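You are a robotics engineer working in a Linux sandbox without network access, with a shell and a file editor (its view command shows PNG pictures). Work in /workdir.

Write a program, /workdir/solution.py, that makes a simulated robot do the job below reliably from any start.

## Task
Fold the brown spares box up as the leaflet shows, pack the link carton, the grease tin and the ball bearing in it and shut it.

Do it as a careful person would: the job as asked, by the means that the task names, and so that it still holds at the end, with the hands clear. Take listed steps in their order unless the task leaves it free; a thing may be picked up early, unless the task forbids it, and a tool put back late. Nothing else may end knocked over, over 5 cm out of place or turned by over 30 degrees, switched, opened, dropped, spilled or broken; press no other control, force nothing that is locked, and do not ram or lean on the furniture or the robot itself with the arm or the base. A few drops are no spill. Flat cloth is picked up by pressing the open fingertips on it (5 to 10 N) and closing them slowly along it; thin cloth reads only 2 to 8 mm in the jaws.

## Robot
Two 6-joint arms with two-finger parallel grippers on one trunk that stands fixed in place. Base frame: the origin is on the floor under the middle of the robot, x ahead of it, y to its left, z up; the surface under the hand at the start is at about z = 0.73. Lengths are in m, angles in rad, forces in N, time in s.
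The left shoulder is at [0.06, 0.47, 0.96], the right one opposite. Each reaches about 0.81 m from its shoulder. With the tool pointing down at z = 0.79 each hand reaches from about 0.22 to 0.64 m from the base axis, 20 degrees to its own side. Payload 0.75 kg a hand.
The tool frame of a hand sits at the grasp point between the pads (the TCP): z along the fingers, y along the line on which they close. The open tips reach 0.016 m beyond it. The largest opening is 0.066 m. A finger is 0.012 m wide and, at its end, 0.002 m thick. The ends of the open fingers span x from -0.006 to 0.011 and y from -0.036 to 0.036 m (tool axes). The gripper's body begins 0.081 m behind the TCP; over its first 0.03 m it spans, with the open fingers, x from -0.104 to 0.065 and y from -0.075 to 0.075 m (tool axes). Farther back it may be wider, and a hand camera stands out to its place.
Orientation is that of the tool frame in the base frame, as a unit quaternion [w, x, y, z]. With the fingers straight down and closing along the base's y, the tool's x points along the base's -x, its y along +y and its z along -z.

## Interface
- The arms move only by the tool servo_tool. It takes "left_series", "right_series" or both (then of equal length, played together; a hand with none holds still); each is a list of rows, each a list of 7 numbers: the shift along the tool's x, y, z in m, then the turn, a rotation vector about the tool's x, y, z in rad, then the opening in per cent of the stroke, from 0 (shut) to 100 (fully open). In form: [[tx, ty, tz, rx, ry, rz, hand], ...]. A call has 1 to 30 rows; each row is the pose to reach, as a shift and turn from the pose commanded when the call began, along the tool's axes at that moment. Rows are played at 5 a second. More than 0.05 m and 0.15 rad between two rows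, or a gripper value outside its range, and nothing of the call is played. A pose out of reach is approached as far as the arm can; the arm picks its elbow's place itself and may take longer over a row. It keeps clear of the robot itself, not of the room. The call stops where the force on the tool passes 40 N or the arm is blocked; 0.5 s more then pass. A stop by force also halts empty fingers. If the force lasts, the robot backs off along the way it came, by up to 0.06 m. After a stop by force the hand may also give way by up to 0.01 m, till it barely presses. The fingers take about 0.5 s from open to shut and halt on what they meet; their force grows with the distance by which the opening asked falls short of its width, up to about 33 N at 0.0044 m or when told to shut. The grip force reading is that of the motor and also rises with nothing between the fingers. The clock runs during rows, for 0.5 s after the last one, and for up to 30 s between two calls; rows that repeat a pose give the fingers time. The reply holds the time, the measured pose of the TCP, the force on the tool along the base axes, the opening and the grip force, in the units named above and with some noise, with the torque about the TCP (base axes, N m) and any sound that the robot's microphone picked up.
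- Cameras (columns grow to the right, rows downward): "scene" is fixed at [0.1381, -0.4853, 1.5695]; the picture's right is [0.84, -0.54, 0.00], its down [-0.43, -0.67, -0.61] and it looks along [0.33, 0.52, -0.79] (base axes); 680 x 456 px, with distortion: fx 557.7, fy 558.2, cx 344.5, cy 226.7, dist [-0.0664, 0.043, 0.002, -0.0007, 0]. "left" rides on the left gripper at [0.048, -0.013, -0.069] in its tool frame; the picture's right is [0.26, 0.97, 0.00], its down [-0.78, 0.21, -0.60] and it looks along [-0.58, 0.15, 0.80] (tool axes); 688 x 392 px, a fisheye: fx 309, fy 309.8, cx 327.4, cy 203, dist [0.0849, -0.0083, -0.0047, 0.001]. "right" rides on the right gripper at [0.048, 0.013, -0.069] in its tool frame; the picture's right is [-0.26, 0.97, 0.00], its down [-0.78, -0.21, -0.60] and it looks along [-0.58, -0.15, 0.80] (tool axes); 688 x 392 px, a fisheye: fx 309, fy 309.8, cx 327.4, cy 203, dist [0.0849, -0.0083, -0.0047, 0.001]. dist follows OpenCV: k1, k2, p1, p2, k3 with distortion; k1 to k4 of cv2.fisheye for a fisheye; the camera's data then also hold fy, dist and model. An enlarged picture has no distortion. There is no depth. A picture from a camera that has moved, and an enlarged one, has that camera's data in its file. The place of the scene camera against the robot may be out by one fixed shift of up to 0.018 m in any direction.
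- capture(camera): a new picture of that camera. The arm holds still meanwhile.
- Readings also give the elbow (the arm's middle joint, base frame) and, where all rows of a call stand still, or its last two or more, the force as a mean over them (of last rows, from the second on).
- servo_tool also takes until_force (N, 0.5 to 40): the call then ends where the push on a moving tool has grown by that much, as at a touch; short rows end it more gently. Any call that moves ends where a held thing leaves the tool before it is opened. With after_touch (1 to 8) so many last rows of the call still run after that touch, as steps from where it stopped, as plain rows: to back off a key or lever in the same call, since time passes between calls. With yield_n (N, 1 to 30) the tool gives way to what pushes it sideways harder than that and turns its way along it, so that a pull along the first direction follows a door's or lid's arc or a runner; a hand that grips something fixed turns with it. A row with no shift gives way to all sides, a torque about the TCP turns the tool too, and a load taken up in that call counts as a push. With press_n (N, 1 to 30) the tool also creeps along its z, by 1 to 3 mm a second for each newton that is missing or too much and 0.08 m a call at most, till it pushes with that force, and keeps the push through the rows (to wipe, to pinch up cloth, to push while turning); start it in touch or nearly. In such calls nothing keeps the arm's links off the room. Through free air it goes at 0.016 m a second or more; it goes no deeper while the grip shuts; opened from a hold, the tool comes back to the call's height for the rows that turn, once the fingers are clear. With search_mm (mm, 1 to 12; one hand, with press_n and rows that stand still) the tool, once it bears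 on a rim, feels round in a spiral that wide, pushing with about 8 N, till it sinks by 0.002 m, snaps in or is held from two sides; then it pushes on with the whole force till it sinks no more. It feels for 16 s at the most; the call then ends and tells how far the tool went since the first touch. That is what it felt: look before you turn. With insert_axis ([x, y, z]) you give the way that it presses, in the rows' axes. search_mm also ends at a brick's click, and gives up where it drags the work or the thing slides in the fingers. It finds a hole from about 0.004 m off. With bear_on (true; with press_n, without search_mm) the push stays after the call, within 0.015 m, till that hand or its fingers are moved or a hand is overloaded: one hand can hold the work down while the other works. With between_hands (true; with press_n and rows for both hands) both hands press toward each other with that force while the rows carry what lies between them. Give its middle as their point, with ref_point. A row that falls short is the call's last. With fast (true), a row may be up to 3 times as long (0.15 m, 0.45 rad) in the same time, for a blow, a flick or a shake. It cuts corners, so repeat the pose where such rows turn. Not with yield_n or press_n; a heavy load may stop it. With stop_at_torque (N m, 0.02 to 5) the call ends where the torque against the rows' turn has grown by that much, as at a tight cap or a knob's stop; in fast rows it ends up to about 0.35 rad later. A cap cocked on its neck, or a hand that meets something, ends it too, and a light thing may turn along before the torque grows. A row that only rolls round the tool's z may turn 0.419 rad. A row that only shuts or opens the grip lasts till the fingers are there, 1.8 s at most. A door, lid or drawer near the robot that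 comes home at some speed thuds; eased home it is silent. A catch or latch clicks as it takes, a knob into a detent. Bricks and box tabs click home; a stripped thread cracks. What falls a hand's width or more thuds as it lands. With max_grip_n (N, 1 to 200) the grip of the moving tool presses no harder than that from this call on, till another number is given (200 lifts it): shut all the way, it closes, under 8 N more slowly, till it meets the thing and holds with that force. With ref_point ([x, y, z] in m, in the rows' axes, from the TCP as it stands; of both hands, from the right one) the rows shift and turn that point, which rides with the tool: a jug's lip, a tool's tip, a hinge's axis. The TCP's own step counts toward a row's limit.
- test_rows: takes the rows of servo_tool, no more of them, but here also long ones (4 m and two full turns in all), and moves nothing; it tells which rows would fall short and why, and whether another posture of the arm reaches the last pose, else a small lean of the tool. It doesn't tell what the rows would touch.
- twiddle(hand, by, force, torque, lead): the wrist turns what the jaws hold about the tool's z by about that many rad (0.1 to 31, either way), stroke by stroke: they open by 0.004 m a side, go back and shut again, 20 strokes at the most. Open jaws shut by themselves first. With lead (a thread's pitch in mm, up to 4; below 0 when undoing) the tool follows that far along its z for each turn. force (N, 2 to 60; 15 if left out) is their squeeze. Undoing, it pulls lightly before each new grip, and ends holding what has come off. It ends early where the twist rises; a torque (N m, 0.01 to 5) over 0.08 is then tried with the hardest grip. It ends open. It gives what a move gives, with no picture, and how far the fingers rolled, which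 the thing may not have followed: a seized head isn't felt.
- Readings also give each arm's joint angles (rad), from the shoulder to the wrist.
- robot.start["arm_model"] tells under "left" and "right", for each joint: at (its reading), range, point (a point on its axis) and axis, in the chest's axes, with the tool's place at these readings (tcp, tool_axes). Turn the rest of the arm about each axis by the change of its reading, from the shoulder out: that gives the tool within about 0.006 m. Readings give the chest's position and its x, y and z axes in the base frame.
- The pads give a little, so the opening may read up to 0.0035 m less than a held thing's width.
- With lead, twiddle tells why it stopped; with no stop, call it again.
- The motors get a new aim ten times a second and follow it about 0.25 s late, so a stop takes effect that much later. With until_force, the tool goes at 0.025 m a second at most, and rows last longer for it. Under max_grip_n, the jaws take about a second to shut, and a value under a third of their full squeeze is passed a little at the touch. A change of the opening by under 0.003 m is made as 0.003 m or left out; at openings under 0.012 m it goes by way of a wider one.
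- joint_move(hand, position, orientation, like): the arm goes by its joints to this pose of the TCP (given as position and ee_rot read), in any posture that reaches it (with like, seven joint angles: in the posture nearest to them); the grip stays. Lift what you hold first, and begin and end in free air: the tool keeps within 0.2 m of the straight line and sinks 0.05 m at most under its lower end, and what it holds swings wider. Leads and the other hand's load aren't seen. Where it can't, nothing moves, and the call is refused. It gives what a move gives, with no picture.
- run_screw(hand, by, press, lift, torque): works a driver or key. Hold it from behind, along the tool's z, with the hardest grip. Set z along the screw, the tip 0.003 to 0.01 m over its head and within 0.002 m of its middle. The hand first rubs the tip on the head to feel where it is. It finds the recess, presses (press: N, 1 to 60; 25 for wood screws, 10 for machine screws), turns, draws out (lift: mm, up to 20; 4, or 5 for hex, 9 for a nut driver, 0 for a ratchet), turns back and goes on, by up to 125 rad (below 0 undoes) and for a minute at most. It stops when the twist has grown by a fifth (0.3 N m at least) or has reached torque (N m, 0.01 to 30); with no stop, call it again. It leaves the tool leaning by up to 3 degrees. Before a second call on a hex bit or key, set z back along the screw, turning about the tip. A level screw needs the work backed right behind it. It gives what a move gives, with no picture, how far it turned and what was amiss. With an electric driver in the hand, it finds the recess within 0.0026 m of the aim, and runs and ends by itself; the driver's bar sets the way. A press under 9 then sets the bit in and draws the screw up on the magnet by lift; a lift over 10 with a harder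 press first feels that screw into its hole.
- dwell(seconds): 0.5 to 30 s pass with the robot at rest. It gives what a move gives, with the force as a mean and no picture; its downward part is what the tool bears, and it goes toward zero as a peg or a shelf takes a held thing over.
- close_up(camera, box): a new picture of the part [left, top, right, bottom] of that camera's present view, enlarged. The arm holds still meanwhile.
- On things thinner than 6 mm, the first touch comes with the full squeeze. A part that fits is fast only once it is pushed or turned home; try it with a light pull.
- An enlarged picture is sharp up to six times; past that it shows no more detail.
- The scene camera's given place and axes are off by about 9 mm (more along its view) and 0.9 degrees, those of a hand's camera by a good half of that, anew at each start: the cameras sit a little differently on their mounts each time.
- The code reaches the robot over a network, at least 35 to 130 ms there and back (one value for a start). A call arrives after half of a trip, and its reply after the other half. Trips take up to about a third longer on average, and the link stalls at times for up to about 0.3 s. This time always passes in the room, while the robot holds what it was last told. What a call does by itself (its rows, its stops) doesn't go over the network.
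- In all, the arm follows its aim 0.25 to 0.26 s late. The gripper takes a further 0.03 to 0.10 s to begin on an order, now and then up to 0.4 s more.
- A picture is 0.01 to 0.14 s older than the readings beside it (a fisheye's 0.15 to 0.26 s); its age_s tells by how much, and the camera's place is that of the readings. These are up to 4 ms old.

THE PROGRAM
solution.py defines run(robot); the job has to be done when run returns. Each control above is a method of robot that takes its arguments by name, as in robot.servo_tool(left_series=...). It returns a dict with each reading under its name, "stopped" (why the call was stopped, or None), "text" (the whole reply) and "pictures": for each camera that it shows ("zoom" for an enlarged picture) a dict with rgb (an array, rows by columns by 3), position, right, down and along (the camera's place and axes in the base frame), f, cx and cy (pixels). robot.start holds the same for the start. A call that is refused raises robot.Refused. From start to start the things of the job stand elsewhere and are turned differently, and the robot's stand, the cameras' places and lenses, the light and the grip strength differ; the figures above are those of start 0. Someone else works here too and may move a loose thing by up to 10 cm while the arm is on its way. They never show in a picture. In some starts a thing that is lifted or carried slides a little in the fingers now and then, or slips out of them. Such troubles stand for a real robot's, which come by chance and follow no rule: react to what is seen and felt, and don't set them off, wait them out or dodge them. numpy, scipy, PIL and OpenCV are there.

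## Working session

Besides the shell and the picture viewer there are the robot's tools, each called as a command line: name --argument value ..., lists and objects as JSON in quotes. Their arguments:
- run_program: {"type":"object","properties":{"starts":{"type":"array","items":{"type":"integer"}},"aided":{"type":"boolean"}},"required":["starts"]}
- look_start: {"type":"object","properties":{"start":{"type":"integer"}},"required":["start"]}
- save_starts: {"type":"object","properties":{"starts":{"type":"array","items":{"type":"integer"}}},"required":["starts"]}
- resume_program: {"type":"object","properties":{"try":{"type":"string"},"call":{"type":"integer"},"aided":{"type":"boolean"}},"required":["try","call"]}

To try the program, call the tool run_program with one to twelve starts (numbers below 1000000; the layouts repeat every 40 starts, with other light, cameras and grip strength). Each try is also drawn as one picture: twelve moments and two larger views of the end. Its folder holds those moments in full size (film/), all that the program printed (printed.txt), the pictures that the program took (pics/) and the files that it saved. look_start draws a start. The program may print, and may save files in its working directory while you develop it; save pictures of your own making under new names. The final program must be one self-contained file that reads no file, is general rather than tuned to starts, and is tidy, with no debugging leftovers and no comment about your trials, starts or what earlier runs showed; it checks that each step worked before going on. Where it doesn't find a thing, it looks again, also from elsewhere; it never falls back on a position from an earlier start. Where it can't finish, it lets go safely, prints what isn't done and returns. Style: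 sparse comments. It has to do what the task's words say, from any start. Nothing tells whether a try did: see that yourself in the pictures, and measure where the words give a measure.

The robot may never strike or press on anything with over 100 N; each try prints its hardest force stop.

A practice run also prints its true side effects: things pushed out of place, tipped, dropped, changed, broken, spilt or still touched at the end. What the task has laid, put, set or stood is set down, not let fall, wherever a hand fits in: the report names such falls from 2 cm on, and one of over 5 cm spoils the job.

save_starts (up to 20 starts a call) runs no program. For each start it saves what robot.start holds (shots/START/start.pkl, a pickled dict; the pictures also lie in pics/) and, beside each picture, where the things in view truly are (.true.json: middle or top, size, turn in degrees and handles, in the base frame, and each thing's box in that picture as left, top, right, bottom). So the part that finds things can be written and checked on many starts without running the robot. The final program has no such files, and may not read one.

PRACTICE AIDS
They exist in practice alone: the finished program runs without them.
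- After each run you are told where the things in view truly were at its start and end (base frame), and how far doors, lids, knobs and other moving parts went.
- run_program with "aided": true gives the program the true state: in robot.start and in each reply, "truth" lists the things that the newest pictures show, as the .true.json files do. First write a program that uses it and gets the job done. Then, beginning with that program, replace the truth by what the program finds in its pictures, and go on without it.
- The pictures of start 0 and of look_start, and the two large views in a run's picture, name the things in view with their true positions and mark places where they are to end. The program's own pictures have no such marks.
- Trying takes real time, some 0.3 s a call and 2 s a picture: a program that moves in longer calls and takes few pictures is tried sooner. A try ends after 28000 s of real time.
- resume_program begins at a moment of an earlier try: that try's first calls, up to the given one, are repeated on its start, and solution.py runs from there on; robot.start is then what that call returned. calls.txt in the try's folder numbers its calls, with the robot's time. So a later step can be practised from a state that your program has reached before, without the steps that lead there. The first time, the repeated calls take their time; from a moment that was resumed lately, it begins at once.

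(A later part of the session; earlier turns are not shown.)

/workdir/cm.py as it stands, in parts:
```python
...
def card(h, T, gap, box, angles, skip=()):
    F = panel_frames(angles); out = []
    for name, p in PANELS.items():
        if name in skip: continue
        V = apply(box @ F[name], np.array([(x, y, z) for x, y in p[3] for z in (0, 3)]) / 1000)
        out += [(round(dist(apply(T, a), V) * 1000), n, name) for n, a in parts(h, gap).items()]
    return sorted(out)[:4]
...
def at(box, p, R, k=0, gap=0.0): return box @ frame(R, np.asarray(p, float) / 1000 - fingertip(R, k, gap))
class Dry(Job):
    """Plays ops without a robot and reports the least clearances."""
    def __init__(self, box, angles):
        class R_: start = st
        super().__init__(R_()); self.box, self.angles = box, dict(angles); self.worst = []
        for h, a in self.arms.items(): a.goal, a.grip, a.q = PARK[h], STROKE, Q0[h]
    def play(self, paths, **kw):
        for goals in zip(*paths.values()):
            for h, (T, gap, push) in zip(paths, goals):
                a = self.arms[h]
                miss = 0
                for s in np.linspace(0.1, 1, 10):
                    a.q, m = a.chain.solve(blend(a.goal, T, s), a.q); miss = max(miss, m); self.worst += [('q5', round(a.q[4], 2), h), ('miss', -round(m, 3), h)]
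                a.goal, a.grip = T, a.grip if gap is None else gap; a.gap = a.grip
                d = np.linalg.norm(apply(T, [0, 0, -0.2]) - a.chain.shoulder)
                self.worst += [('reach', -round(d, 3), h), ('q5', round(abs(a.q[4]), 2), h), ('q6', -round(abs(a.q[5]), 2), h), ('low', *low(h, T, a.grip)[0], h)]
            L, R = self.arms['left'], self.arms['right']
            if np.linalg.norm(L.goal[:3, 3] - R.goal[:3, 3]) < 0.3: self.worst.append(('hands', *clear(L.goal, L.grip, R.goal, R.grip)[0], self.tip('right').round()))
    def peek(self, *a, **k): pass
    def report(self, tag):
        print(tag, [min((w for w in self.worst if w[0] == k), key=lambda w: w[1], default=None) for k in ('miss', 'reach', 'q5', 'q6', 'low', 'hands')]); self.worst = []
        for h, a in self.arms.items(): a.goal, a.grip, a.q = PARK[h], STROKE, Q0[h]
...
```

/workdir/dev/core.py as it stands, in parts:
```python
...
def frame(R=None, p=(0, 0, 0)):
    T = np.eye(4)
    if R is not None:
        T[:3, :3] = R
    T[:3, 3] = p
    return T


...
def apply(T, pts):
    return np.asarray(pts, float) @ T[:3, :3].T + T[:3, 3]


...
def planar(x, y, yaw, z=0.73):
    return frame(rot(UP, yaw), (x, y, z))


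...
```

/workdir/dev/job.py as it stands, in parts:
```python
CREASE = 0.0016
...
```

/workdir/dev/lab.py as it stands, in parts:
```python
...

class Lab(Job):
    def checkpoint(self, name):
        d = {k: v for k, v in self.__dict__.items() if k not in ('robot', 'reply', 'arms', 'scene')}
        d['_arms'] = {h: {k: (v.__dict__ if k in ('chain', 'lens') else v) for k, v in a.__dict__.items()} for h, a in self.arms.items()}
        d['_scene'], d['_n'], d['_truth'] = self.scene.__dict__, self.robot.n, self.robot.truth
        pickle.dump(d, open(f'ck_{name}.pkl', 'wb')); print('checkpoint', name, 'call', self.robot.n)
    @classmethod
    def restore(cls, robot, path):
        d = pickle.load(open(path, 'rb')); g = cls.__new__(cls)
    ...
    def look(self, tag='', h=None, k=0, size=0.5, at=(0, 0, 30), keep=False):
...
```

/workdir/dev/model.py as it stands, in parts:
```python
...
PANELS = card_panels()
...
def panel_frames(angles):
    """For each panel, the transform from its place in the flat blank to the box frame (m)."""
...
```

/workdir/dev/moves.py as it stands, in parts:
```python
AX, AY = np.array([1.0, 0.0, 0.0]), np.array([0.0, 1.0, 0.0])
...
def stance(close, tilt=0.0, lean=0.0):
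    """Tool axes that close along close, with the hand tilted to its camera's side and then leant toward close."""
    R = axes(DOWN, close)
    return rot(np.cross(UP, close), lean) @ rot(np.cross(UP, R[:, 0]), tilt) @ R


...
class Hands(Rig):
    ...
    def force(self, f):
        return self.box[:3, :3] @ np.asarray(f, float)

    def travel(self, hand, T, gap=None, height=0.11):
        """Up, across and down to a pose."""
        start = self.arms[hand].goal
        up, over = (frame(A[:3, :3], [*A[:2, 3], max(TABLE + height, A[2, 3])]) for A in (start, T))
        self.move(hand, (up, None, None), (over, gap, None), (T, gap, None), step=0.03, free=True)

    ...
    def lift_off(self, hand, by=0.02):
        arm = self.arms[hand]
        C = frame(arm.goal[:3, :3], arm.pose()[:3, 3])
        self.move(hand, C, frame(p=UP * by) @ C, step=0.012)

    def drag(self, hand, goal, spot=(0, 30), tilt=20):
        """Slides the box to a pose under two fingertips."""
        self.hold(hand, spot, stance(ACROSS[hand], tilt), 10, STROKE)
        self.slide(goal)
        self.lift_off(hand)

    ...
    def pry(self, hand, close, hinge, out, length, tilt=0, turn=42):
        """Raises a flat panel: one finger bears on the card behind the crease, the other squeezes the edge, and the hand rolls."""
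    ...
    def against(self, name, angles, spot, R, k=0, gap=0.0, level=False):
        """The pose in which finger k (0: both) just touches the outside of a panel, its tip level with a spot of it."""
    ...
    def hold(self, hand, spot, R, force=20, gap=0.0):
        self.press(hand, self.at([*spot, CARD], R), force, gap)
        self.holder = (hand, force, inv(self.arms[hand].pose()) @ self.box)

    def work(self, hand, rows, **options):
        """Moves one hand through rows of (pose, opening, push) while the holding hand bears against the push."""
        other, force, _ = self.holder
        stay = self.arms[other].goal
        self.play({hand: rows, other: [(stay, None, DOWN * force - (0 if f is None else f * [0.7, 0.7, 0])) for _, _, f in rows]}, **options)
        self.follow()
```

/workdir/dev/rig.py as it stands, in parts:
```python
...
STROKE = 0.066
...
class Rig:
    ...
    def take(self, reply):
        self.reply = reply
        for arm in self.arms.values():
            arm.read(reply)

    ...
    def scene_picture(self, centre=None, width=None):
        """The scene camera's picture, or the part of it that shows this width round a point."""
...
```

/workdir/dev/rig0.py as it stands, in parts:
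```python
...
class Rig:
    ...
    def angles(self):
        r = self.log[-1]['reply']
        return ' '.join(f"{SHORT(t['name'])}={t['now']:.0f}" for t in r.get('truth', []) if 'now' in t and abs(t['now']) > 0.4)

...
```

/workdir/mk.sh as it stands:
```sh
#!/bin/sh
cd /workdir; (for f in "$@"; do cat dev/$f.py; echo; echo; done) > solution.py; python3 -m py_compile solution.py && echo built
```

resume_program --try "046_start12" --call 286 --aided true

```text
start 12: the program ran to its end; ended at 617 s after 104 calls; force stops 0; side effects: none; picture: runs/048_start12/film.png
truly, at the start (base frame, m): brown spares box middle [0.421, 0.032, 0.731], turned -1.0 degrees; link carton middle [0.562, -0.223, 0.739], turned -148.0 degrees; brown spares box inside top [0.421, 0.034, 0.733], turned -1.0 degrees; grease tin middle [0.316, -0.218, 0.739], turned 109.0 degrees; ball bearing middle [0.461, -0.201, 0.739], turned -28.0 degrees; brown spares box left side middle [0.314, 0.034, 0.731], turned to 0.0 degrees (shut 90.0, open 0.0); brown spares box left back ear middle [0.316, 0.145, 0.731], turned to 0.0 degrees (shut 90.0, open 0.0); brown spares box back wall middle [0.423, 0.144, 0.731], turned to -0.0 degrees (shut 90.0, open 0.0); wheel fork middle [0.404, -0.439, 0.751], turned -88.0 degrees; brown spares box left front ear middle [0.312, -0.078, 0.731], turned to -0.0 degrees (shut 90.0, open 0.0); brown spares box left lid wing middle [0.329, 0.255, 0.731], turned to 0.0 degrees (shut 90.0, open 0.0); brown spares box inner wall middle [0.417, -0.136, 0.731], turned to 0.0 degrees (shut 90.0, open 0.0); brown spares box front wall middle [0.418, -0.08, 0.731], turned to -0.0 degrees (shut 90.0, open 0.0); brown spares box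 lid middle [0.425, 0.25, 0.731], turned to 0.0 degrees (shut 90.0, open 0.0); wheel fork middle [0.274, -0.437, 0.751], turned -92.0 degrees; wheel fork middle [0.404, -0.509, 0.751], turned -93.0 degrees
truly, at the end (base frame, m): brown spares box middle [0.363, -0.063, 0.731], turned -3.0 degrees; link carton middle [0.366, -0.026, 0.742], turned 176.0 degrees; brown spares box inside top [0.363, -0.061, 0.733], turned -3.0 degrees; grease tin middle [0.329, -0.085, 0.742], turned 105.0 degrees; ball bearing middle [0.399, -0.088, 0.742], turned -31.0 degrees; wheel fork middle [0.274, -0.511, 0.751], turned -87.0 degrees; wheel fork middle [0.274, -0.437, 0.751], turned -92.0 degrees; wheel fork middle [0.404, -0.509, 0.751], turned -93.0 degrees; polish bottle middle [0.4, 0.668, 0.77], turned -90.0 degrees; wheel fork middle [0.404, -0.439, 0.751], turned -88.0 degrees; felt wheel middle [0.322, 0.704, 0.739], turned 90.0 degrees; compound bar middle [0.405, 0.739, 0.766], turned -98.0 degrees; felt wheel middle [0.322, 0.787, 0.739], turned 90.0 degrees; compound bar middle [0.405, 0.807, 0.766], turned -84.0 degrees; brown spares box lid flap middle [0.379, 0.257, 0.732], turned to 0.0 degrees (shut 90.0, open 0.0); brown spares box wall top middle [0.358, -0.146, 0.782], turned to 88.6 degrees (shut 90.0, open 0.0)
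truly, parts that move: brown spares box left side turns from 90 (shut) to 0 (open) degrees: 0 at the start, 0 to 90 on the way, 90 at the end; brown spares box left back ear turns from 90 (shut) to 0 (open) degrees: 0 at the start, 0 to 65.6 on the way, 65.6 at the end; brown spares box back wall turns from 90 (shut) to 0 (open) degrees: -0 at the start, -0 to -0 on the way, 0 at the end; brown spares box left front ear turns from 90 (shut) to 0 (open) degrees: -0 at the start, -0 to 90 on the way, 89.6 at the end; brown spares box left lid wing turns from 90 (shut) to 0 (open) degrees: 0 at the start, 0 to 0.1 on the way, 0.1 at the end; brown spares box inner wall turns from 90 (shut) to 0 (open) degrees: 0 at the start, 0 to 103.7 on the way, 90.6 at the end; brown spares box front wall turns from 90 (shut) to 0 (open) degrees: -0 at the start, -0 to 90.5 on the way, 89.4 at the end; brown spares box lid turns from 90 (shut) to 0 (open) degrees: 0 at the start, 0 to 0 on the way, -0 at the end
46.3,-80.3,61.9 / 46.3,-80.3,61.9 g0.0/23 F-2,-4,0 d1,1,2 r-0.3,0.1,0.2
   298r 46.4,-79.0,62.1 / 46.4,-79.0,62.1 g0.0/23 F0,-1,1 d1,2,2 r-0.6,-0.2,0.3
   299r 46.5,-77.4,55.1 / 46.5,-77.4,55.1 g0.0/23 F0,-0,1 d1,3,4 r-0.6,-0.5,0.1
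   300r 44.7,-77.0,50.9 / 44.7,-77.0,50.9 g0.0/23 F-2,-4,15 d-2,1,-4 r0.1,0.3,0.1
   301r 45.2,-77.4,64.8 / 45.2,-77.4,64.8 g0.0/23 F1,0,-2 d0,-0,-6 r0.3,0.3,0.1
parked  |  ?????????? | off [ 1. -1.] 0 
 [([0.562, -0.223, 0.739], -148.0), ([0.316, -0.218, 0.739], 109.0), ([0.461, -0.201, 0.739], -28.0)]
checkpoint front2 call 308
   311r -43.8,-338.5,26.3 / -63.0,-318.3,26.4 g27.9/0 F1,1,2 d1,1,1 r-0.2,-0.2,0.0
   312r -45.0,-340.0,24.9 / -64.1,-319.7,24.9 g27.9/0 F-0,0,1 d-1,-1,-0 r0.1,0.2,0.1
   313r -44.5,-338.6,17.2 / -63.7,-318.4,17.2 g27.9/0 F-1,-1,8 d-0,0,1 r-0.0,-0.1,-0.1
   314r -44.5,-338.6,17.2 / -63.8,-318.4,17.3 g27.9/0 F0,-0,9 d0,0,-0 r-0.0,-0.0,-0.1
   315r -58.9,-378.8,17.4 / -78.2,-358.5,17.3 g28.1/0 F2,3,3 d-0,2,0 r0.2,-0.4,-0.0
   316r -58.4,-377.0,38.5 / -77.6,-356.7,38.8 g27.9/0 F-1,-0,-3 d1,2,1 r-0.5,-0.3,0.2
   319r 100.4,-321.0,26.1 / 85.1,-297.6,26.3 g27.9/0 F1,1,1 d2,3,1 r-0.4,-0.7,0.0
   320r 98.7,-324.7,25.5 / 83.4,-301.4,25.4 g27.9/0 F0,1,2 d0,-1,0 r0.1,0.2,0.0
   321r 98.9,-323.2,16.9 / 83.6,-299.8,17.0 g27.9/0 F1,1,1 d0,0,1 r-0.2,-0.3,0.0
   322r 97.6,-325.0,17.0 / 82.3,-301.5,16.9 g28.1/0 F-2,0,7 d-1,-2,-0 r0.2,0.4,0.0
   323r 49.3,-392.1,17.1 / 33.9,-368.9,17.2 g27.9/0 F4,4,4 d-0,0,0 r-0.2,-0.3,-0.3
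   324r 49.7,-392.6,37.0 / 34.3,-369.3,37.1 g27.9/0 F0,-1,-2 d1,-0,-0 r-0.2,0.2,-0.3
   327r 198.7,-344.4,25.3 / 186.5,-319.3,25.4 g27.9/0 F1,0,1 d1,2,0 r-0.2,-0.4,-0.1
   328r 196.4,-345.3,23.2 / 184.1,-320.3,23.3 g27.9/0 F2,0,-0 d-2,1,-2 r-0.3,0.2,-0.2
   329r 197.7,-345.6,16.7 / 185.6,-320.4,16.7 g27.9/0 F-3,-2,2 d-0,1,1 r-0.1,-0.1,0.2
   330r 196.8,-346.0,16.6 / 184.6,-320.9,16.6 g27.9/0 F-1,-1,6 d-1,-0,-0 r-0.1,0.2,0.0
   331r 145.4,-380.4,16.7 / 133.0,-355.4,16.9 g27.9/0 F2,2,3 d-2,3,0 r-0.4,-0.1,-0.4
   332r 145.4,-379.6,37.4 / 133.3,-354.5,37.5 g27.9/0 F-0,0,-2 d0,1,1 r-0.4,-0.1,0.1
raked [([0.51, -0.258, 0.739], -147.0), ([0.301, -0.259, 0.739], 108.0), ([0.411, -0.271, 0.739], -29.0)]
dragged  | top=89 ???????????? | off [-5. 16.] -3 
link carton True 0.0416 7.6
grease tin True 0.0506 13.8
ball bearing True 0.0464 19.5
packed  | top=89 ???????????? | off [0. 0.] 0 
 [([0.366, -0.026, 0.742], 176.0), ([0.329, -0.085, 0.742], 105.0), ([0.399, -0.088, 0.742], -31.0)]
checkpoint packed call 390
```

```bash
cd /workdir && cat > dev/lid.py <<'EOF'
class Lid(Job):
    def fold_up(self, name, along, R, gap, top, wait=0):
        """Over-bends a panel that already stands off the table. CREASE is a crease's torque per degree of the bend."""
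        _, hinge, axis, outline, _ = PANELS[name]
        out = np.array([-axis[1], axis[0]])
        width = np.max((np.array(outline) - hinge) @ out)
        k, now = int(np.sign(R[:2, 1] @ out)), self.angles[name]

        def row(a, extra=0.7):
            spot = hinge + np.abs(axis) * along + out * (width - min(10 / np.sin(np.radians(min(a, 90))), 22))
            load = min(CREASE * a, 0.0034 * (a - now)) * 1000 / (width - 5) + extra * np.clip(a - 135, 0, 14)
            push = panel_frames({name: a})[name][:3, 2] * max(load, 0)
            return self.against(name, {name: a}, spot, R, k, gap, level=a < 90), gap, self.force(push)

        self.travel('left', frame(p=self.force([*out * 0.014, 0])) @ row(now)[0], gap)
        self.work('left', [row(a) for a in np.linspace(now, min(top, 110), 7)], step=0.01)
        self.work('left', [row(a) for a in np.linspace(min(top, 120), top, 4)], step=0.008, hold=1)
        if wait:
            self.take(self.robot.dwell(seconds=wait))
        self.peek('top', 'left', k, 0.35, (0, 240, 20))
        self.work('left', [row(a, 0) for a in np.linspace(top - 20, top - 55, 3)] + [(row(top - 85)[0], gap, None)], step=0.014)
EOF
./mk.sh core model vision kin rig calib moves pack job lid && sed -i 's/^class Dry(Job):/class Dry(Lid if "Lid" in globals() else Job):/' cm.py && cat > t3.py <<'EOF'
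from cm import *
A={'side+':90,'side-':90,'bear+':66,'bear-':66,'fear+':90,'fear-':90,'inner':90,'top':90,'front':90,'wing+':28,'wing-':28,'flap':28}
B=planar(0.38,-0.11,0)
for ht,hy,lt in ((18,178,40),(22,182,40),(18,178,32)):
  d=Dry(B,A)
  for s,n in ((1,'wing+'),(-1,'wing-')):
    d.hold('right', (-22*s, hy), stance(-AX, ht), 20, STROKE)
    print(card('right',d.arms['right'].goal,STROKE,B,A,('lid','back','base')))
    d.fold_up(n,254,stance(AX,lt,8*s),STROKE,160)
    d.report(n)
A.update({'wing+':92,'wing-':92})
for lean,gap,tilt,hg in ((25,0.04,10,0.05),(35,0.03,20,0.05)):
  d=Dry(B,A)
  d.hold('right', (0, 178), stance(-AX, 18), 20, hg)
  print(card('right',d.arms['right'].goal,hg,B,A,('lid','back','base')))
  d.fold_up('flap',0,stance(AY,tilt,lean),gap,160)
  d.report('flap')
EOF
python3 t3.py
```

```text
built
[(8, 'cam', 'bear-'), (17, 'fb', 'wing-'), (28, 'cam', 'side-'), (28, 'fa', 'bear+')]
wing+ [('miss', -0.0, 'right'), ('reach', -0.565, 'right'), ('q5', 0.74, 'left'), ('q6', -1.97, 'left'), ('low', 33, 'cam', 'left'), ('hands', 13, 'dummy', 'dummy', array([-22., 178.,   1.]))]
[(17, 'cam', 'bear+'), (18, 'fa', 'wing+'), (27, 'cam', 'bear-'), (28, 'fb', 'bear-')]
wing- [('miss', -0.02, 'left'), ('reach', -0.589, 'right'), ('q5', 0.31, 'left'), ('q6', -3.02, 'left'), ('low', 29, 'cam', 'left'), ('hands', 14, 'dummy', 'dummy', array([ 22., 178.,   1.]))]
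[(2, 'cam', 'bear-'), (17, 'fb', 'wing-'), (26, 'fa', 'bear+'), (27, 'cam', 'side-')]
wing+ [('miss', -0.0, 'right'), ('reach', -0.556, 'right'), ('q5', 0.74, 'left'), ('q6', -1.97, 'left'), ('low', 33, 'cam', 'left'), ('hands', 17, 'dummy', 'dummy', array([-22., 182.,   1.]))]
[(13, 'cam', 'bear+'), (17, 'fa', 'wing+'), (23, 'cam', 'bear-'), (26, 'fb', 'bear-')]
wing- [('miss', -0.02, 'left'), ('reach', -0.58, 'right'), ('q5', 0.31, 'left'), ('q6', -3.02, 'left'), ('low', 29, 'cam', 'left'), ('hands', 17, 'dummy', 'dummy', array([ 22., 182.,   1.]))]
[(8, 'cam', 'bear-'), (17, 'fb', 'wing-'), (28, 'cam', 'side-'), (28, 'fa', 'bear+')]
wing+ [('miss', -0.0, 'right'), ('reach', -0.565, 'right'), ('q5', 0.72, 'left'), ('q6', -1.7, 'left'), ('low', 46, 'cam', 'left'), ('hands', 10, 'dummy', 'dummy', array([-22., 178.,   1.]))]
[(17, 'cam', 'bear+'), (17, 'fa', 'wing+'), (27, 'cam', 'bear-'), (28, 'fb', 'bear-')]
wing- [('miss', -0.0, 'right'), ('reach', -0.589, 'right'), ('q5', 0.23, 'left'), ('q6', -2.93, 'left'), ('low', 42, 'cam', 'left'), ('hands', 10, 'dummy', 'dummy', array([ 22., 178.,   1.]))]
[(15, 'cam', 'bear-'), (28, 'fa', 'bear+'), (28, 'fb', 'bear-'), (29, 'cam', 'bear+')]
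flap [('miss', -0.0, 'right'), ('reach', -0.577, 'right'), ('q5', 0.28, 'left'), ('q6', -0.7, 'right'), ('low', 57, 'cam', 'right'), ('hands', -14, 'bar', 'dummy', array([ -0., 178.,   1.]))]
[(15, 'cam', 'bear-'), (28, 'fa', 'bear+'), (28, 'fb', 'bear-'), (29, 'cam', 'bear+')]
flap [('miss', -0.0, 'right'), ('reach', -0.577, 'right'), ('q5', 0.31, 'left'), ('q6', -1.66, 'left'), ('low', 41, 'bar', 'left'), ('hands', 5, 'bar', 'dummy', array([ -0., 178.,   1.]))]
```

```bash
cd /workdir && cat > t3.py <<'EOF'
from cm import *
A={'side+':90,'side-':90,'bear+':66,'bear-':66,'fear+':90,'fear-':90,'inner':90,'top':90,'front':90,'wing+':28,'wing-':28,'flap':28}
B=planar(0.38,-0.11,0)
for ht,hy,lt in ((-22,172,20),(-25,172,15)):
  d=Dry(B,A)
  for s,n in ((1,'wing+'),(-1,'wing-')):
    d.hold('right', (-22*s, hy), stance(AX, ht), 20, STROKE)
    print(card('right',d.arms['right'].goal,STROKE,B,A,('lid','back','base')))
    d.fold_up(n,250,stance(AX,lt,8*s),STROKE,160)
    d.report(n)
A.update({'wing+':92,'wing-':92})
for lean,gap,tilt,hg in ((20,0.04,0,0.05),(25,0.04,-5,0.05)):
  d=Dry(B,A)
  d.hold('right', (0, 168), stance(AX, -24), 20, hg)
  print(card('right',d.arms['right'].goal,hg,B,A,('lid','back','base')))
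  d.fold_up('flap',0,stance(AY,tilt,lean),gap,160)
  d.report('flap')
EOF
python3 t3.py
```

```text
[(14, 'fb', 'bear+'), (17, 'fa', 'wing-'), (19, 'fa', 'bear-'), (30, 'bar', 'bear+')]
wing+ [('miss', -0.0, 'right'), ('reach', -0.549, 'left'), ('q5', 0.74, 'right'), ('q6', -2.42, 'right'), ('low', 65, 'dummy', 'right'), ('hands', 24, 'dummy', 'cam', array([-22., 172.,   1.]))]
[(14, 'fa', 'bear-'), (17, 'fb', 'wing+'), (19, 'fb', 'bear+'), (30, 'bar', 'bear-')]
wing- [('miss', -0.0, 'right'), ('reach', -0.568, 'right'), ('q5', 0.12, 'left'), ('q6', -2.38, 'right'), ('low', 61, 'cam', 'left'), ('hands', 36, 'dummy', 'cam', array([ 22., 172.,   1.]))]
[(10, 'fb', 'bear+'), (16, 'fa', 'bear-'), (16, 'fa', 'wing-'), (26, 'fa', 'side-')]
wing+ [('miss', -0.0, 'right'), ('reach', -0.558, 'left'), ('q5', 0.67, 'right'), ('q6', -2.37, 'right'), ('low', 57, 'dummy', 'right'), ('hands', 16, 'dummy', 'cam', array([-22., 172.,   1.]))]
[(10, 'fa', 'bear-'), (17, 'fb', 'bear+'), (17, 'fb', 'wing+'), (26, 'fb', 'side+')]
wing- [('miss', -0.0, 'right'), ('reach', -0.559, 'right'), ('q5', 0.22, 'left'), ('q6', -2.33, 'right'), ('low', 57, 'dummy', 'right'), ('hands', 30, 'dummy', 'cam', array([ 22., 172.,   1.]))]
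[(8, 'fa', 'bear-'), (8, 'fb', 'bear+'), (28, 'bar', 'bear+'), (28, 'bar', 'bear-')]
flap [('miss', -0.0, 'right'), ('reach', -0.545, 'right'), ('q5', 0.53, 'left'), ('q6', -2.36, 'right'), ('low', 60, 'dummy', 'right'), ('hands', 35, 'bar', 'cam', array([ -0., 168.,   1.]))]
[(8, 'fb', 'bear+'), (9, 'fa', 'bear-'), (28, 'bar', 'bear+'), (28, 'bar', 'bear-')]
flap [('miss', -0.0, 'right'), ('reach', -0.545, 'right'), ('q5', 0.65, 'left'), ('q6', -2.36, 'right'), ('low', 60, 'dummy', 'right'), ('hands', 45, 'fa', 'cam', array([ -0., 168.,   1.]))]
```

```bash
cd /workdir && cat > t3.py <<'EOF'
from cm import *
A={'side+':90,'side-':90,'bear+':66,'bear-':66,'fear+':90,'fear-':90,'inner':90,'top':90,'front':90,'wing+':28,'wing-':28,'flap':28}
B=planar(0.385,-0.11,0)
for lt,ln in ((8,8),(8,2),(2,8)):
  d=Dry(B,A)
  for s,n in ((-1,'wing-'),):
    d.hold('right', (-22*s, 174), stance(AX, -22), 20, STROKE)
    d.fold_up(n,255,stance(AX,lt,ln*s),STROKE,160)
    d.report(n)
B=planar(0.385,0.15,0)
for lt,ln in ((22,8),(8,8),(2,8)):
  d=Dry(B,{'side-':28})
  d.hold('right', (22, -50), stance(-AX, 42), 20, STROKE)
  d.fold_up('side-',30,stance(AX,lt,-ln),STROKE,160)
  d.report('side-')
EOF
python3 t3.py
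```

```text
wing- [('miss', -0.0, 'right'), ('reach', -0.572, 'right'), ('q5', 0.39, 'left'), ('q6', -2.38, 'right'), ('low', 65, 'dummy', 'right'), ('hands', 11, 'dummy', 'motor', array([ 22., 174.,   1.]))]
wing- [('miss', -0.0, 'right'), ('reach', -0.572, 'right'), ('q5', 0.44, 'left'), ('q6', -2.38, 'right'), ('low', 65, 'dummy', 'right'), ('hands', 9, 'dummy', 'motor', array([ 22., 174.,   1.]))]
wing- [('miss', -0.0, 'right'), ('reach', -0.572, 'right'), ('q5', 0.53, 'left'), ('q6', -2.38, 'right'), ('low', 65, 'dummy', 'right'), ('hands', -3, 'dummy', 'motor', array([ 22., 174.,   1.]))]
side- [('miss', -0.0, 'right'), ('reach', -0.555, 'right'), ('q5', 0.12, 'left'), ('q6', -2.25, 'left'), ('low', 20, 'cam', 'right'), ('hands', 17, 'dummy', 'dummy', array([ 22., -50.,   1.]))]
side- [('miss', -0.0, 'right'), ('reach', -0.555, 'right'), ('q5', 0.32, 'left'), ('q6', -1.29, 'right'), ('low', 20, 'cam', 'right'), ('hands', 4, 'dummy', 'dummy', array([ 22., -50.,   1.]))]
side- [('miss', -0.0, 'right'), ('reach', -0.555, 'right'), ('q5', 0.47, 'left'), ('q6', -1.29, 'right'), ('low', 20, 'cam', 'right'), ('hands', 3, 'dummy', 'dummy', array([ 22., -50.,   1.]))]
```

```bash
cd /workdir && sed -i 's/^class Lab(Job):/class Lab(Lid):/' dev/lab.py && cat > dev/e17.py <<'EOF'
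def run(robot):
    g = Lab.restore(robot, '/workdir/runs/048_start12/ck_packed.pkl'); g.mute = ('bear', 'side', 'fear', 'top', 'inne', 'fron')
    see = lambda t, **k: g.look(t, size=0.3, at=(0, 240, 10), **k)
    g.drag('left', planar(0.385, -0.115, 0), (0, 175), 15); see('dragged')
    for name, close, hinge, out, length, tilt in (('wing+', AX, (77, 235), AX, 41.6, 15), ('wing-', AX, (-77, 235), -AX, 41.6, 0), ('flap', AY, (0, 300), AY, 40, 0)):
        for i in range(3):
            ok = g.pry('left', close, hinge, out, length, tilt)
            see(f'{name} {ok}')
            if g.angles[name] > 20: break
    g.checkpoint('pried2')
    for s, n in ((1, 'wing+'), (-1, 'wing-')):
        g.hold('right', (-22 if s > 0 else 34, 173), stance(AX, -22), 20, 0.045)
        g.fold_up(n, 254, stance(AX, 20 if s > 0 else 10, 7 * s), STROKE, 160, 3)
        g.lift_off('left', 0.05); g.lift_off('right'); see(n)
    g.checkpoint('wings')
EOF
./mk.sh core model vision kin rig calib moves pack job lid lab e17
```

```text
built
```

resume_program --try "048_start12" --call 390 --aided true

```text
start 12: the program crashed; ended at 752 s after 100 calls; force stops 0; side effects: none; picture: runs/049_start12/film.png
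truly, at the start (base frame, m): brown spares box middle [0.421, 0.032, 0.731], turned -1.0 degrees; link carton middle [0.562, -0.223, 0.739], turned -148.0 degrees; brown spares box inside top [0.421, 0.034, 0.733], turned -1.0 degrees; grease tin middle [0.316, -0.218, 0.739], turned 109.0 degrees; ball bearing middle [0.461, -0.201, 0.739], turned -28.0 degrees; brown spares box left side middle [0.314, 0.034, 0.731], turned to 0.0 degrees (shut 90.0, open 0.0); brown spares box left back ear middle [0.316, 0.145, 0.731], turned to 0.0 degrees (shut 90.0, open 0.0); brown spares box back wall middle [0.423, 0.144, 0.731], turned to -0.0 degrees (shut 90.0, open 0.0); wheel fork middle [0.404, -0.439, 0.751], turned -88.0 degrees; brown spares box left front ear middle [0.312, -0.078, 0.731], turned to -0.0 degrees (shut 90.0, open 0.0); brown spares box left lid wing middle [0.329, 0.255, 0.731], turned to 0.0 degrees (shut 90.0, open 0.0); brown spares box inner wall middle [0.417, -0.136, 0.731], turned to 0.0 degrees (shut 90.0, open 0.0); brown spares box front wall middle [0.418, -0.08, 0.731], turned to -0.0 degrees (shut 90.0, open 0.0); brown spares box lid middle [0.425, 0.25, 0.731], turned to 0.0 degrees (shut 90.0, open 0.0); wheel fork middle [0.274, -0.437, 0.751], turned -92.0 degrees; wheel fork middle [0.404, -0.509, 0.751], turned -93.0 degrees
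truly, at the end (base frame, m): brown spares box middle [0.373, -0.12, 0.731], turned -5.0 degrees; link carton middle [0.378, -0.082, 0.742], turned 173.0 degrees; brown spares box inside top [0.373, -0.118, 0.733], turned -5.0 degrees; grease tin middle [0.337, -0.137, 0.742], turned 102.0 degrees; ball bearing middle [0.407, -0.142, 0.742], turned -34.0 degrees; brown spares box lid flap middle [0.402, 0.196, 0.741], turned to 28.7 degrees (shut 90.0, open 0.0); brown spares box lid middle [0.393, 0.097, 0.732], turned to -0.0 degrees (shut 90.0, open 0.0); brown spares box left back ear middle [0.326, -0.02, 0.756], turned to 65.4 degrees (shut 90.0, open 0.0); brown spares box right lid wing middle [0.489, 0.092, 0.732], turned to 0.8 degrees (shut 90.0, open 0.0); brown spares box left lid wing middle [0.297, 0.11, 0.732], turned to 0.1 degrees (shut 90.0, open 0.0); brown spares box right back ear middle [0.436, -0.034, 0.756], turned to 72.2 degrees (shut 90.0, open 0.0); brown spares box back wall middle [0.383, -0.009, 0.731], turned to 0.0 degrees (shut 90.0, open 0.0); brown spares box left side middle [0.292, -0.112, 0.757], turned to 90.0 degrees (shut 90.0, open 0.0); brown spares box right side middle [0.454, -0.128, 0.757], turned to 90.0 degrees (shut 90.0, open 0.0); brown spares box wall top middle [0.365, -0.203, 0.782], turned to 88.6 degrees (shut 90.0, open 0.0); brown spares box inner wall middle [0.365, -0.199, 0.757], turned to 90.6 degrees (shut 90.0, open 0.0)
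truly, parts that move: brown spares box left side turns from 90 (shut) to 0 (open) degrees: 0 at the start, 0 to 90 on the way, 90 at the end; brown spares box left back ear turns from 90 (shut) to 0 (open) degrees: 0 at the start, 0 to 65.6 on the way, 65.4 at the end; brown spares box back wall turns from 90 (shut) to 0 (open) degrees: -0 at the start, -0 to 0.1 on the way, 0 at the end; brown spares box left front ear turns from 90 (shut) to 0 (open) degrees: -0 at the start, -0 to 90 on the way, 89.6 at the end; brown spares box left lid wing turns from 90 (shut) to 0 (open) degrees: 0 at the start, -0.1 to 0.2 on the way, 0.1 at the end; brown spares box inner wall turns from 90 (shut) to 0 (open) degrees: 0 at the start, 0 to 103.7 on the way, 90.6 at the end; brown spares box front wall turns from 90 (shut) to 0 (open) degrees: -0 at the start, -0 to 90.5 on the way, 89.4 at the end; brown spares box lid turns from 90 (shut) to 0 (open) degrees: 0 at the start, -0.1 to 0.4 on the way, -0 at the end
dragged  |  ??? | off [-15.   8.] -4 
wing+ False  |  ????? | off [-1. -0.] 0 
wing+ False  |  ????? | off [0. 0.] 1 
wing+ False  |  ????? | off [0. 0.] 1 
wing- False  |  ????? | off [ 2. -1.] -1 
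wing- False  |  ????? | off [-0.  2.] -1 
wing- False  |  ????? | off [ 3. -1.] -1 
flap True  | flap=29 ?????? | off [  2. -17.] 0 
checkpoint pried2 call 487
Traceback (most recent call last):
  File "solution.py", line 1108, in run
    g.hold('right', (-22 if s > 0 else 34, 173), stance(AX, -22), 20, 0.045)
    ~~~~~~^^^^^^^^^^^^^^^^^^^^^^^^^^^^^^^^^^^^^^^^^^^^^^^^^^^^^^^^^^^^^^^^^^
  File "solution.py", line 834, in hold
    self.press(hand, self.at([*spot, CARD], R), force, gap)
    ~~~~~~~~~~^^^^^^^^^^^^^^^^^^^^^^^^^^^^^^^^^^^^^^^^^^^^^
  File "solution.py", line 757, in press
    self.settle(hand, frame(p=UP * 0.007) @ T)
    ~~~~~~~~~~~^^^^^^^^^^^^^^^^^^^^^^^^^^^^^^^
  File "solution.py", line 566, in settle
    self.move(hand, T)
    ~~~~~~~~~^^^^^^^^^
  File "solution.py", line 556, in move
    self.play({hand: [g if isinstance(g, tuple) else (g, gap, push) for g in goals]}, **options)
    ~~~~~~~~~^^^^^^^^^^^^^^^^^^^^^^^^^^^^^^^^^^^^^^^^^^^^^^^^^^^^^^^^^^^^^^^^^^^^^^^^^^^^^^^^^^^
  File "solution.py", line 1085, in play
    try: super().play(paths, **kw)
         ~~~~~~~~~~~~^^^^^^^^^^^^^
  File "solution.py", line 539, in play
    reply = self.robot.servo_tool(**series, **options)
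  File "solution.py", line 1033, in call
    r = getattr(self._r, name)(**kw); self.n += 1; self._note(r, name, kw)
Refused: row 1 steps farther than a row can; nothing moved
```

```bash
cd /workdir && ls runs/049_start12/pics | grep png && python3 mont.py 049 0:9 3 600
```

```text
453_zoom.png
463_zoom.png
475_zoom.png
488_zoom.png
500_zoom.png
513_zoom.png
525_zoom.png
538_zoom.png
553_zoom.png
```

View /workdir/pics/m.png

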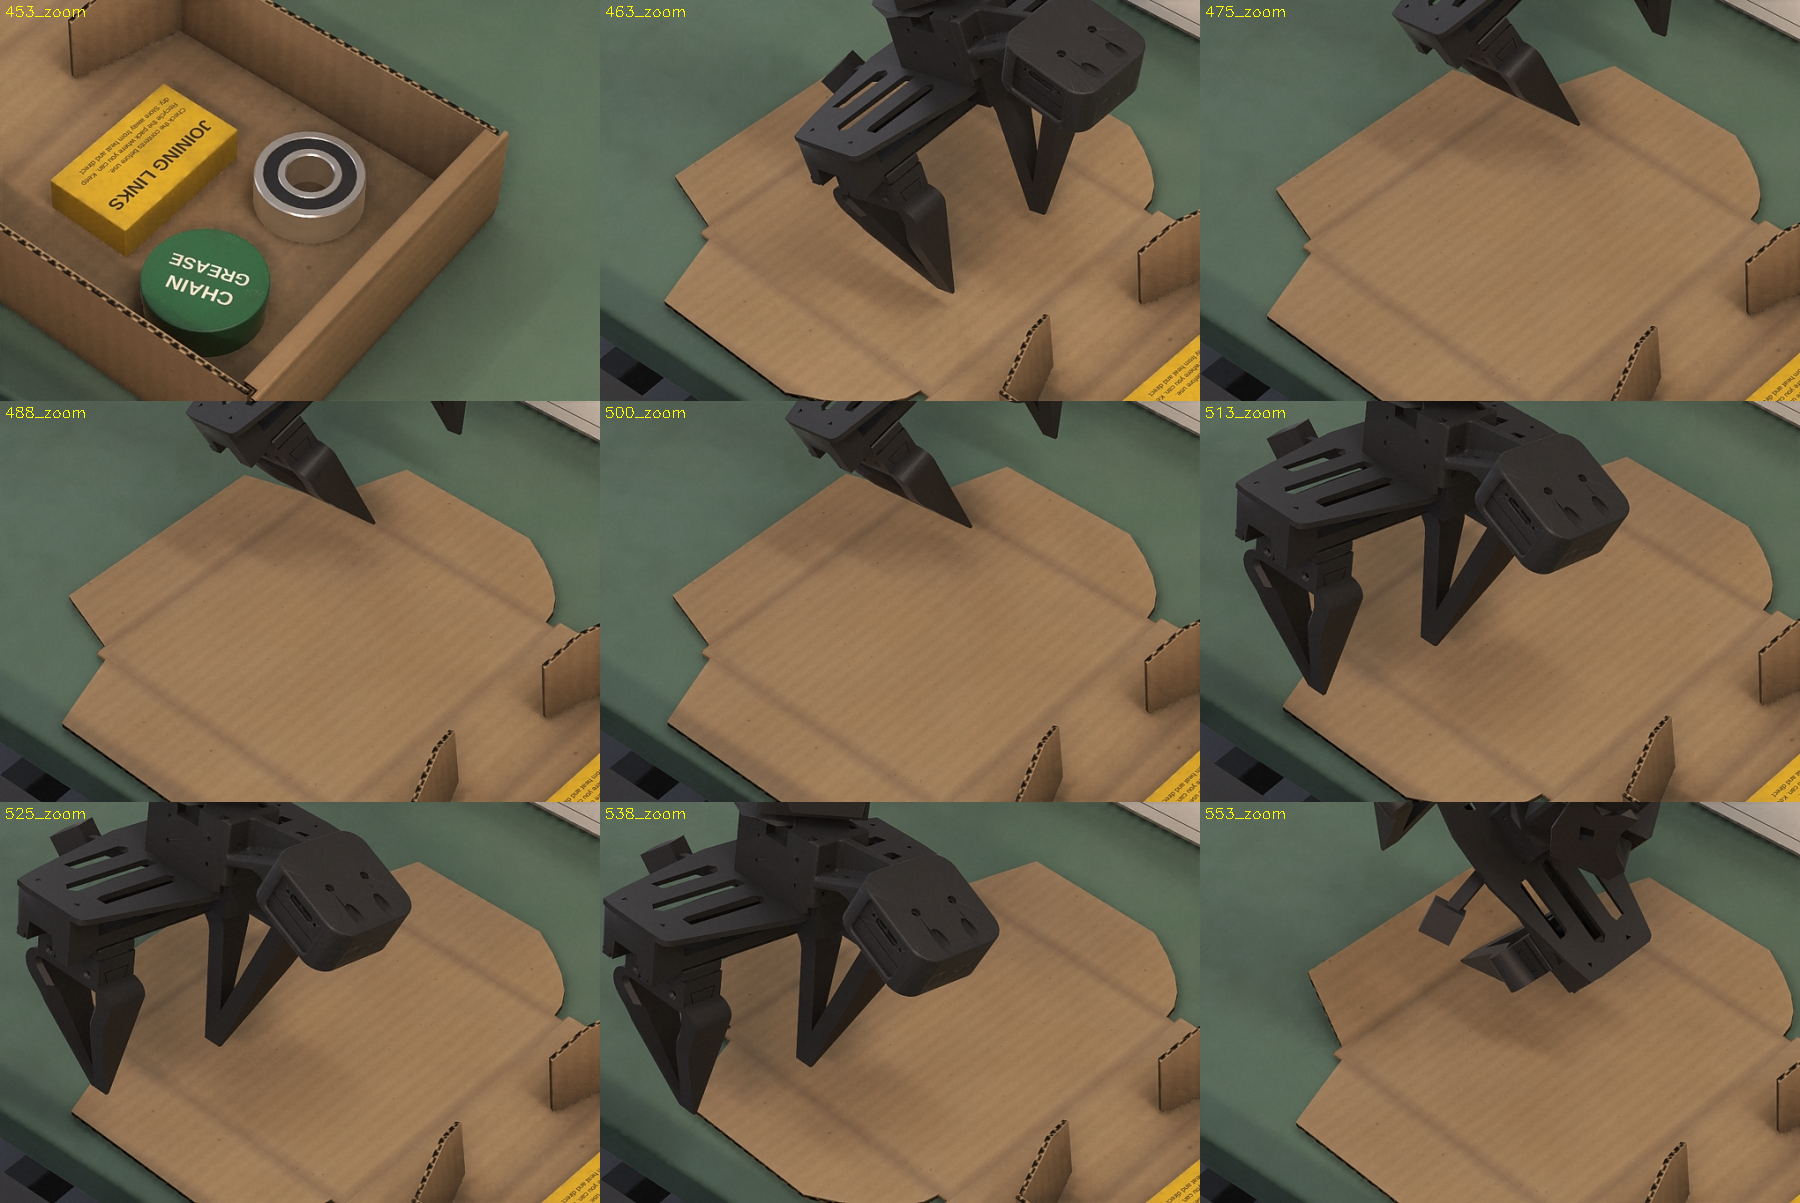

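View /workdir/runs/049_start12/film.png

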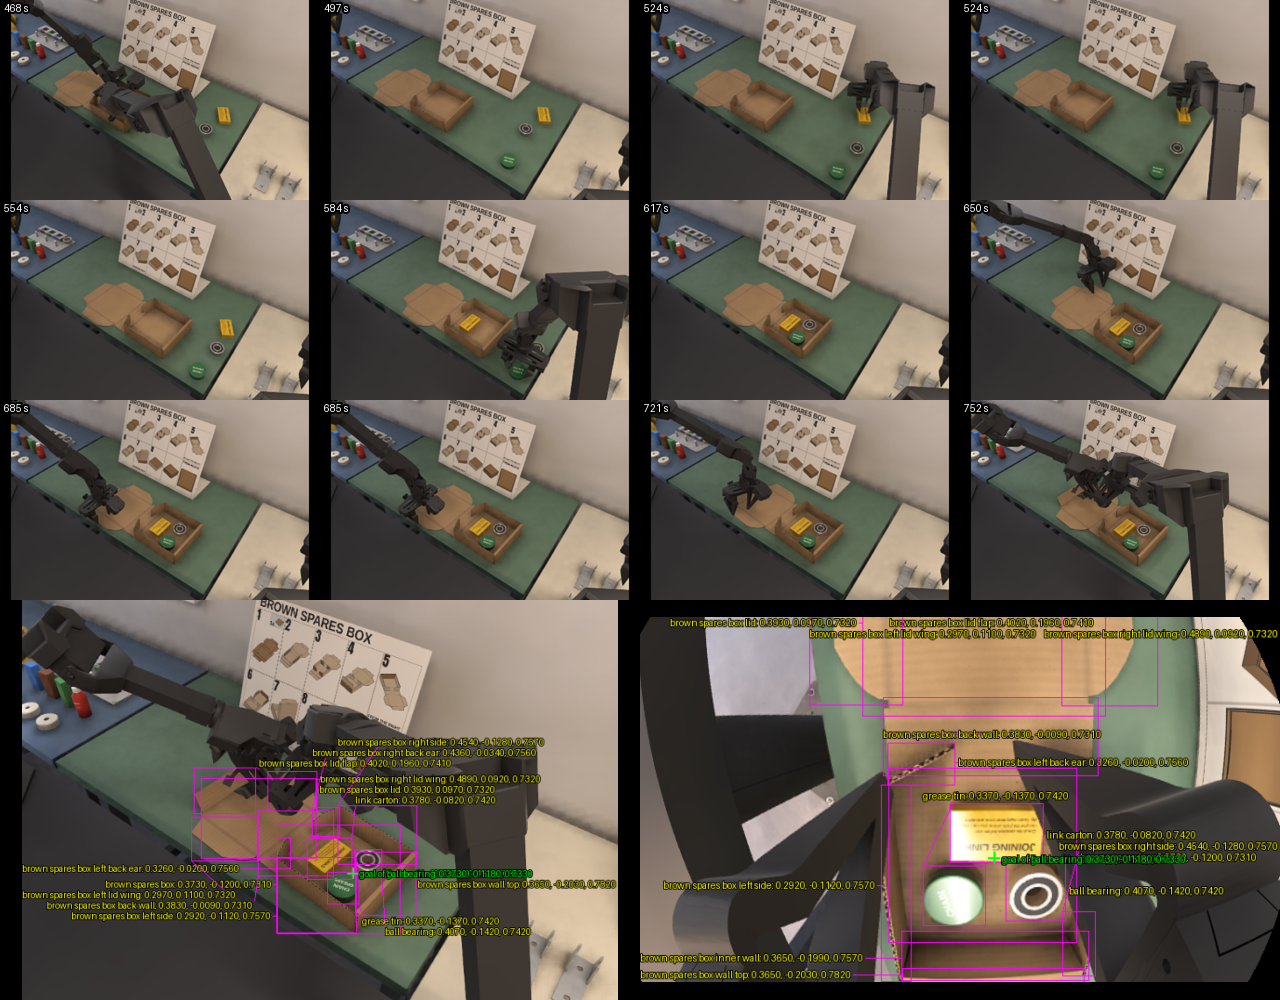

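```bash
cd /workdir
cat > dev/e17.py <<'EOF'
def run(robot):
    g = Lab.restore(robot, '/workdir/runs/049_start12/ck_pried2.pkl'); g.mute = ('bear', 'side', 'fear', 'top', 'inne', 'fron')
    g.trace = 'l'
    play = g.play
    def spy(paths, **kw):
        play(paths, **kw)
        if not kw.get('free'): g.scene_picture(apply(g.box, [-0.1, 0.235, 0.005]), 0.12)
    g.play = spy
    print(g.pry('left', AX, (-77, 235), -AX, 41.6, 0))
    del g.play
    g.look('wing', size=0.3, at=(0, 240, 10))
EOF
./mk.sh core model vision kin rig calib moves pack job lid lab e17
```

```text
built
```

resume_program --try "049_start12" --call 487 --aided true

```text
start 12: the program ran to its end; ended at 765 s after 21 calls; force stops 0; side effects: none; picture: runs/050_start12/film.png
truly, at the start (base frame, m): brown spares box middle [0.421, 0.032, 0.731], turned -1.0 degrees; link carton middle [0.562, -0.223, 0.739], turned -148.0 degrees; brown spares box inside top [0.421, 0.034, 0.733], turned -1.0 degrees; grease tin middle [0.316, -0.218, 0.739], turned 109.0 degrees; ball bearing middle [0.461, -0.201, 0.739], turned -28.0 degrees; brown spares box left side middle [0.314, 0.034, 0.731], turned to 0.0 degrees (shut 90.0, open 0.0); brown spares box left back ear middle [0.316, 0.145, 0.731], turned to 0.0 degrees (shut 90.0, open 0.0); brown spares box back wall middle [0.423, 0.144, 0.731], turned to -0.0 degrees (shut 90.0, open 0.0); wheel fork middle [0.404, -0.439, 0.751], turned -88.0 degrees; brown spares box left front ear middle [0.312, -0.078, 0.731], turned to -0.0 degrees (shut 90.0, open 0.0); brown spares box left lid wing middle [0.329, 0.255, 0.731], turned to 0.0 degrees (shut 90.0, open 0.0); brown spares box inner wall middle [0.417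, -0.136, 0.731], turned to 0.0 degrees (shut 90.0, open 0.0); brown spares box front wall middle [0.418, -0.08, 0.731], turned to -0.0 degrees (shut 90.0, open 0.0); brown spares box lid middle [0.425, 0.25, 0.731], turned to 0.0 degrees (shut 90.0, open 0.0); wheel fork middle [0.274, -0.437, 0.751], turned -92.0 degrees; wheel fork middle [0.404, -0.509, 0.751], turned -93.0 degrees
truly, at the end (base frame, m): brown spares box middle [0.375, -0.12, 0.731], turned -7.0 degrees; link carton middle [0.38, -0.083, 0.742], turned 172.0 degrees; brown spares box inside top [0.375, -0.119, 0.733], turned -7.0 degrees; grease tin middle [0.339, -0.137, 0.742], turned 101.0 degrees; ball bearing middle [0.409, -0.143, 0.742], turned -35.0 degrees; brown spares box left lid wing middle [0.304, 0.111, 0.733], turned to 3.3 degrees (shut 90.0, open 0.0); brown spares box lid middle [0.4, 0.096, 0.731], turned to -0.0 degrees (shut 90.0, open 0.0); brown spares box lid flap middle [0.411, 0.195, 0.741], turned to 28.7 degrees (shut 90.0, open 0.0); brown spares box left back ear middle [0.33, -0.02, 0.756], turned to 65.4 degrees (shut 90.0, open 0.0); brown spares box back wall middle [0.387, -0.009, 0.731], turned to 0.0 degrees (shut 90.0, open 0.0); brown spares box right lid wing middle [0.496, 0.089, 0.732], turned to 0.8 degrees (shut 90.0, open 0.0); brown spares box right back ear middle [0.44, -0.036, 0.756], turned to 72.2 degrees (shut 90.0, open 0.0); brown spares box left side middle [0.294, -0.111, 0.757], turned to 90.0 degrees (shut 90.0, open 0.0); wheel fork middle [0.274, -0.511, 0.751], turned -87.0 degrees; wheel fork middle [0.274, -0.437, 0.751], turned -92.0 degrees; brown spares box right side middle [0.456, -0.13, 0.757], turned to 90.0 degrees (shut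 90.0, open 0.0)
truly, parts that move: brown spares box left side turns from 90 (shut) to 0 (open) degrees: 0 at the start, 0 to 90 on the way, 90 at the end; brown spares box left back ear turns from 90 (shut) to 0 (open) degrees: 0 at the start, 0 to 65.6 on the way, 65.4 at the end; brown spares box back wall turns from 90 (shut) to 0 (open) degrees: -0 at the start, -0 to 0.1 on the way, 0 at the end; brown spares box left front ear turns from 90 (shut) to 0 (open) degrees: -0 at the start, -0 to -0 on the way, -0 at the end; brown spares box left lid wing turns from 90 (shut) to 0 (open) degrees: 0 at the start, -0.1 to 3.3 on the way, 3.3 at the end; brown spares box inner wall turns from 90 (shut) to 0 (open) degrees: 0 at the start, 0 to 0 on the way, 0 at the end; brown spares box front wall turns from 90 (shut) to 0 (open) degrees: -0 at the start, -0 to 89.4 on the way, 89.4 at the end; brown spares box lid turns from 90 (shut) to 0 (open) degrees: 0 at the start, -0.1 to 0.4 on the way, -0 at the end
   490l -123.5,233.6,9.8 / -66.8,233.8,14.6 g56.9/0 F0,-0,1 d1,-1,2 r-0.3,-0.2,-0.2
   492l -123.6,234.1,7.2 / -66.9,234.2,12.0 g56.9/0 F0,-1,1 d1,-1,-0 r-0.3,-0.2,-0.2
   494l -124.1,235.0,0.3 / -67.2,235.1,4.9 g57.1/0 F-3,3,10 d1,0,2 r-0.2,-0.2,-0.0
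   496l -112.8,235.0,2.2 / -55.9,235.2,6.9 g57.1/0 F-1,3,1 d6,-0,2 r-0.3,-0.1,-0.2
   498l -112.6,235.6,0.9 / -55.9,236.0,3.4 g56.7/0 F-4,1,18 d6,0,0 r-0.5,-0.0,-0.4
   500l -111.6,235.8,1.3 / -56.0,236.1,3.4 g55.6/10 F0,-3,21 d6,1,0 r-0.1,-0.1,-0.4
   502l -94.6,235.9,14.9 / -56.7,235.8,3.8 g39.5/0 F-1,-1,15 d6,-1,-2 r-0.6,-0.4,0.1
   504l -117.0,235.3,22.3 / -54.2,235.5,3.5 g65.5/0 F3,-1,8 d3,-1,-0 r-0.3,-0.5,-0.1
   506l -109.1,235.9,47.7 / -46.3,235.6,28.4 g65.7/0 F0,-1,-2 d2,-0,-4 r0.1,-0.1,0.2
False
wing  | flap=29 wing-=3 ????? | off [2. 0.] -2
```

```bash
cd /workdir && python3 mont.py 050 1:10 3 600
```

```text
(no output)
```

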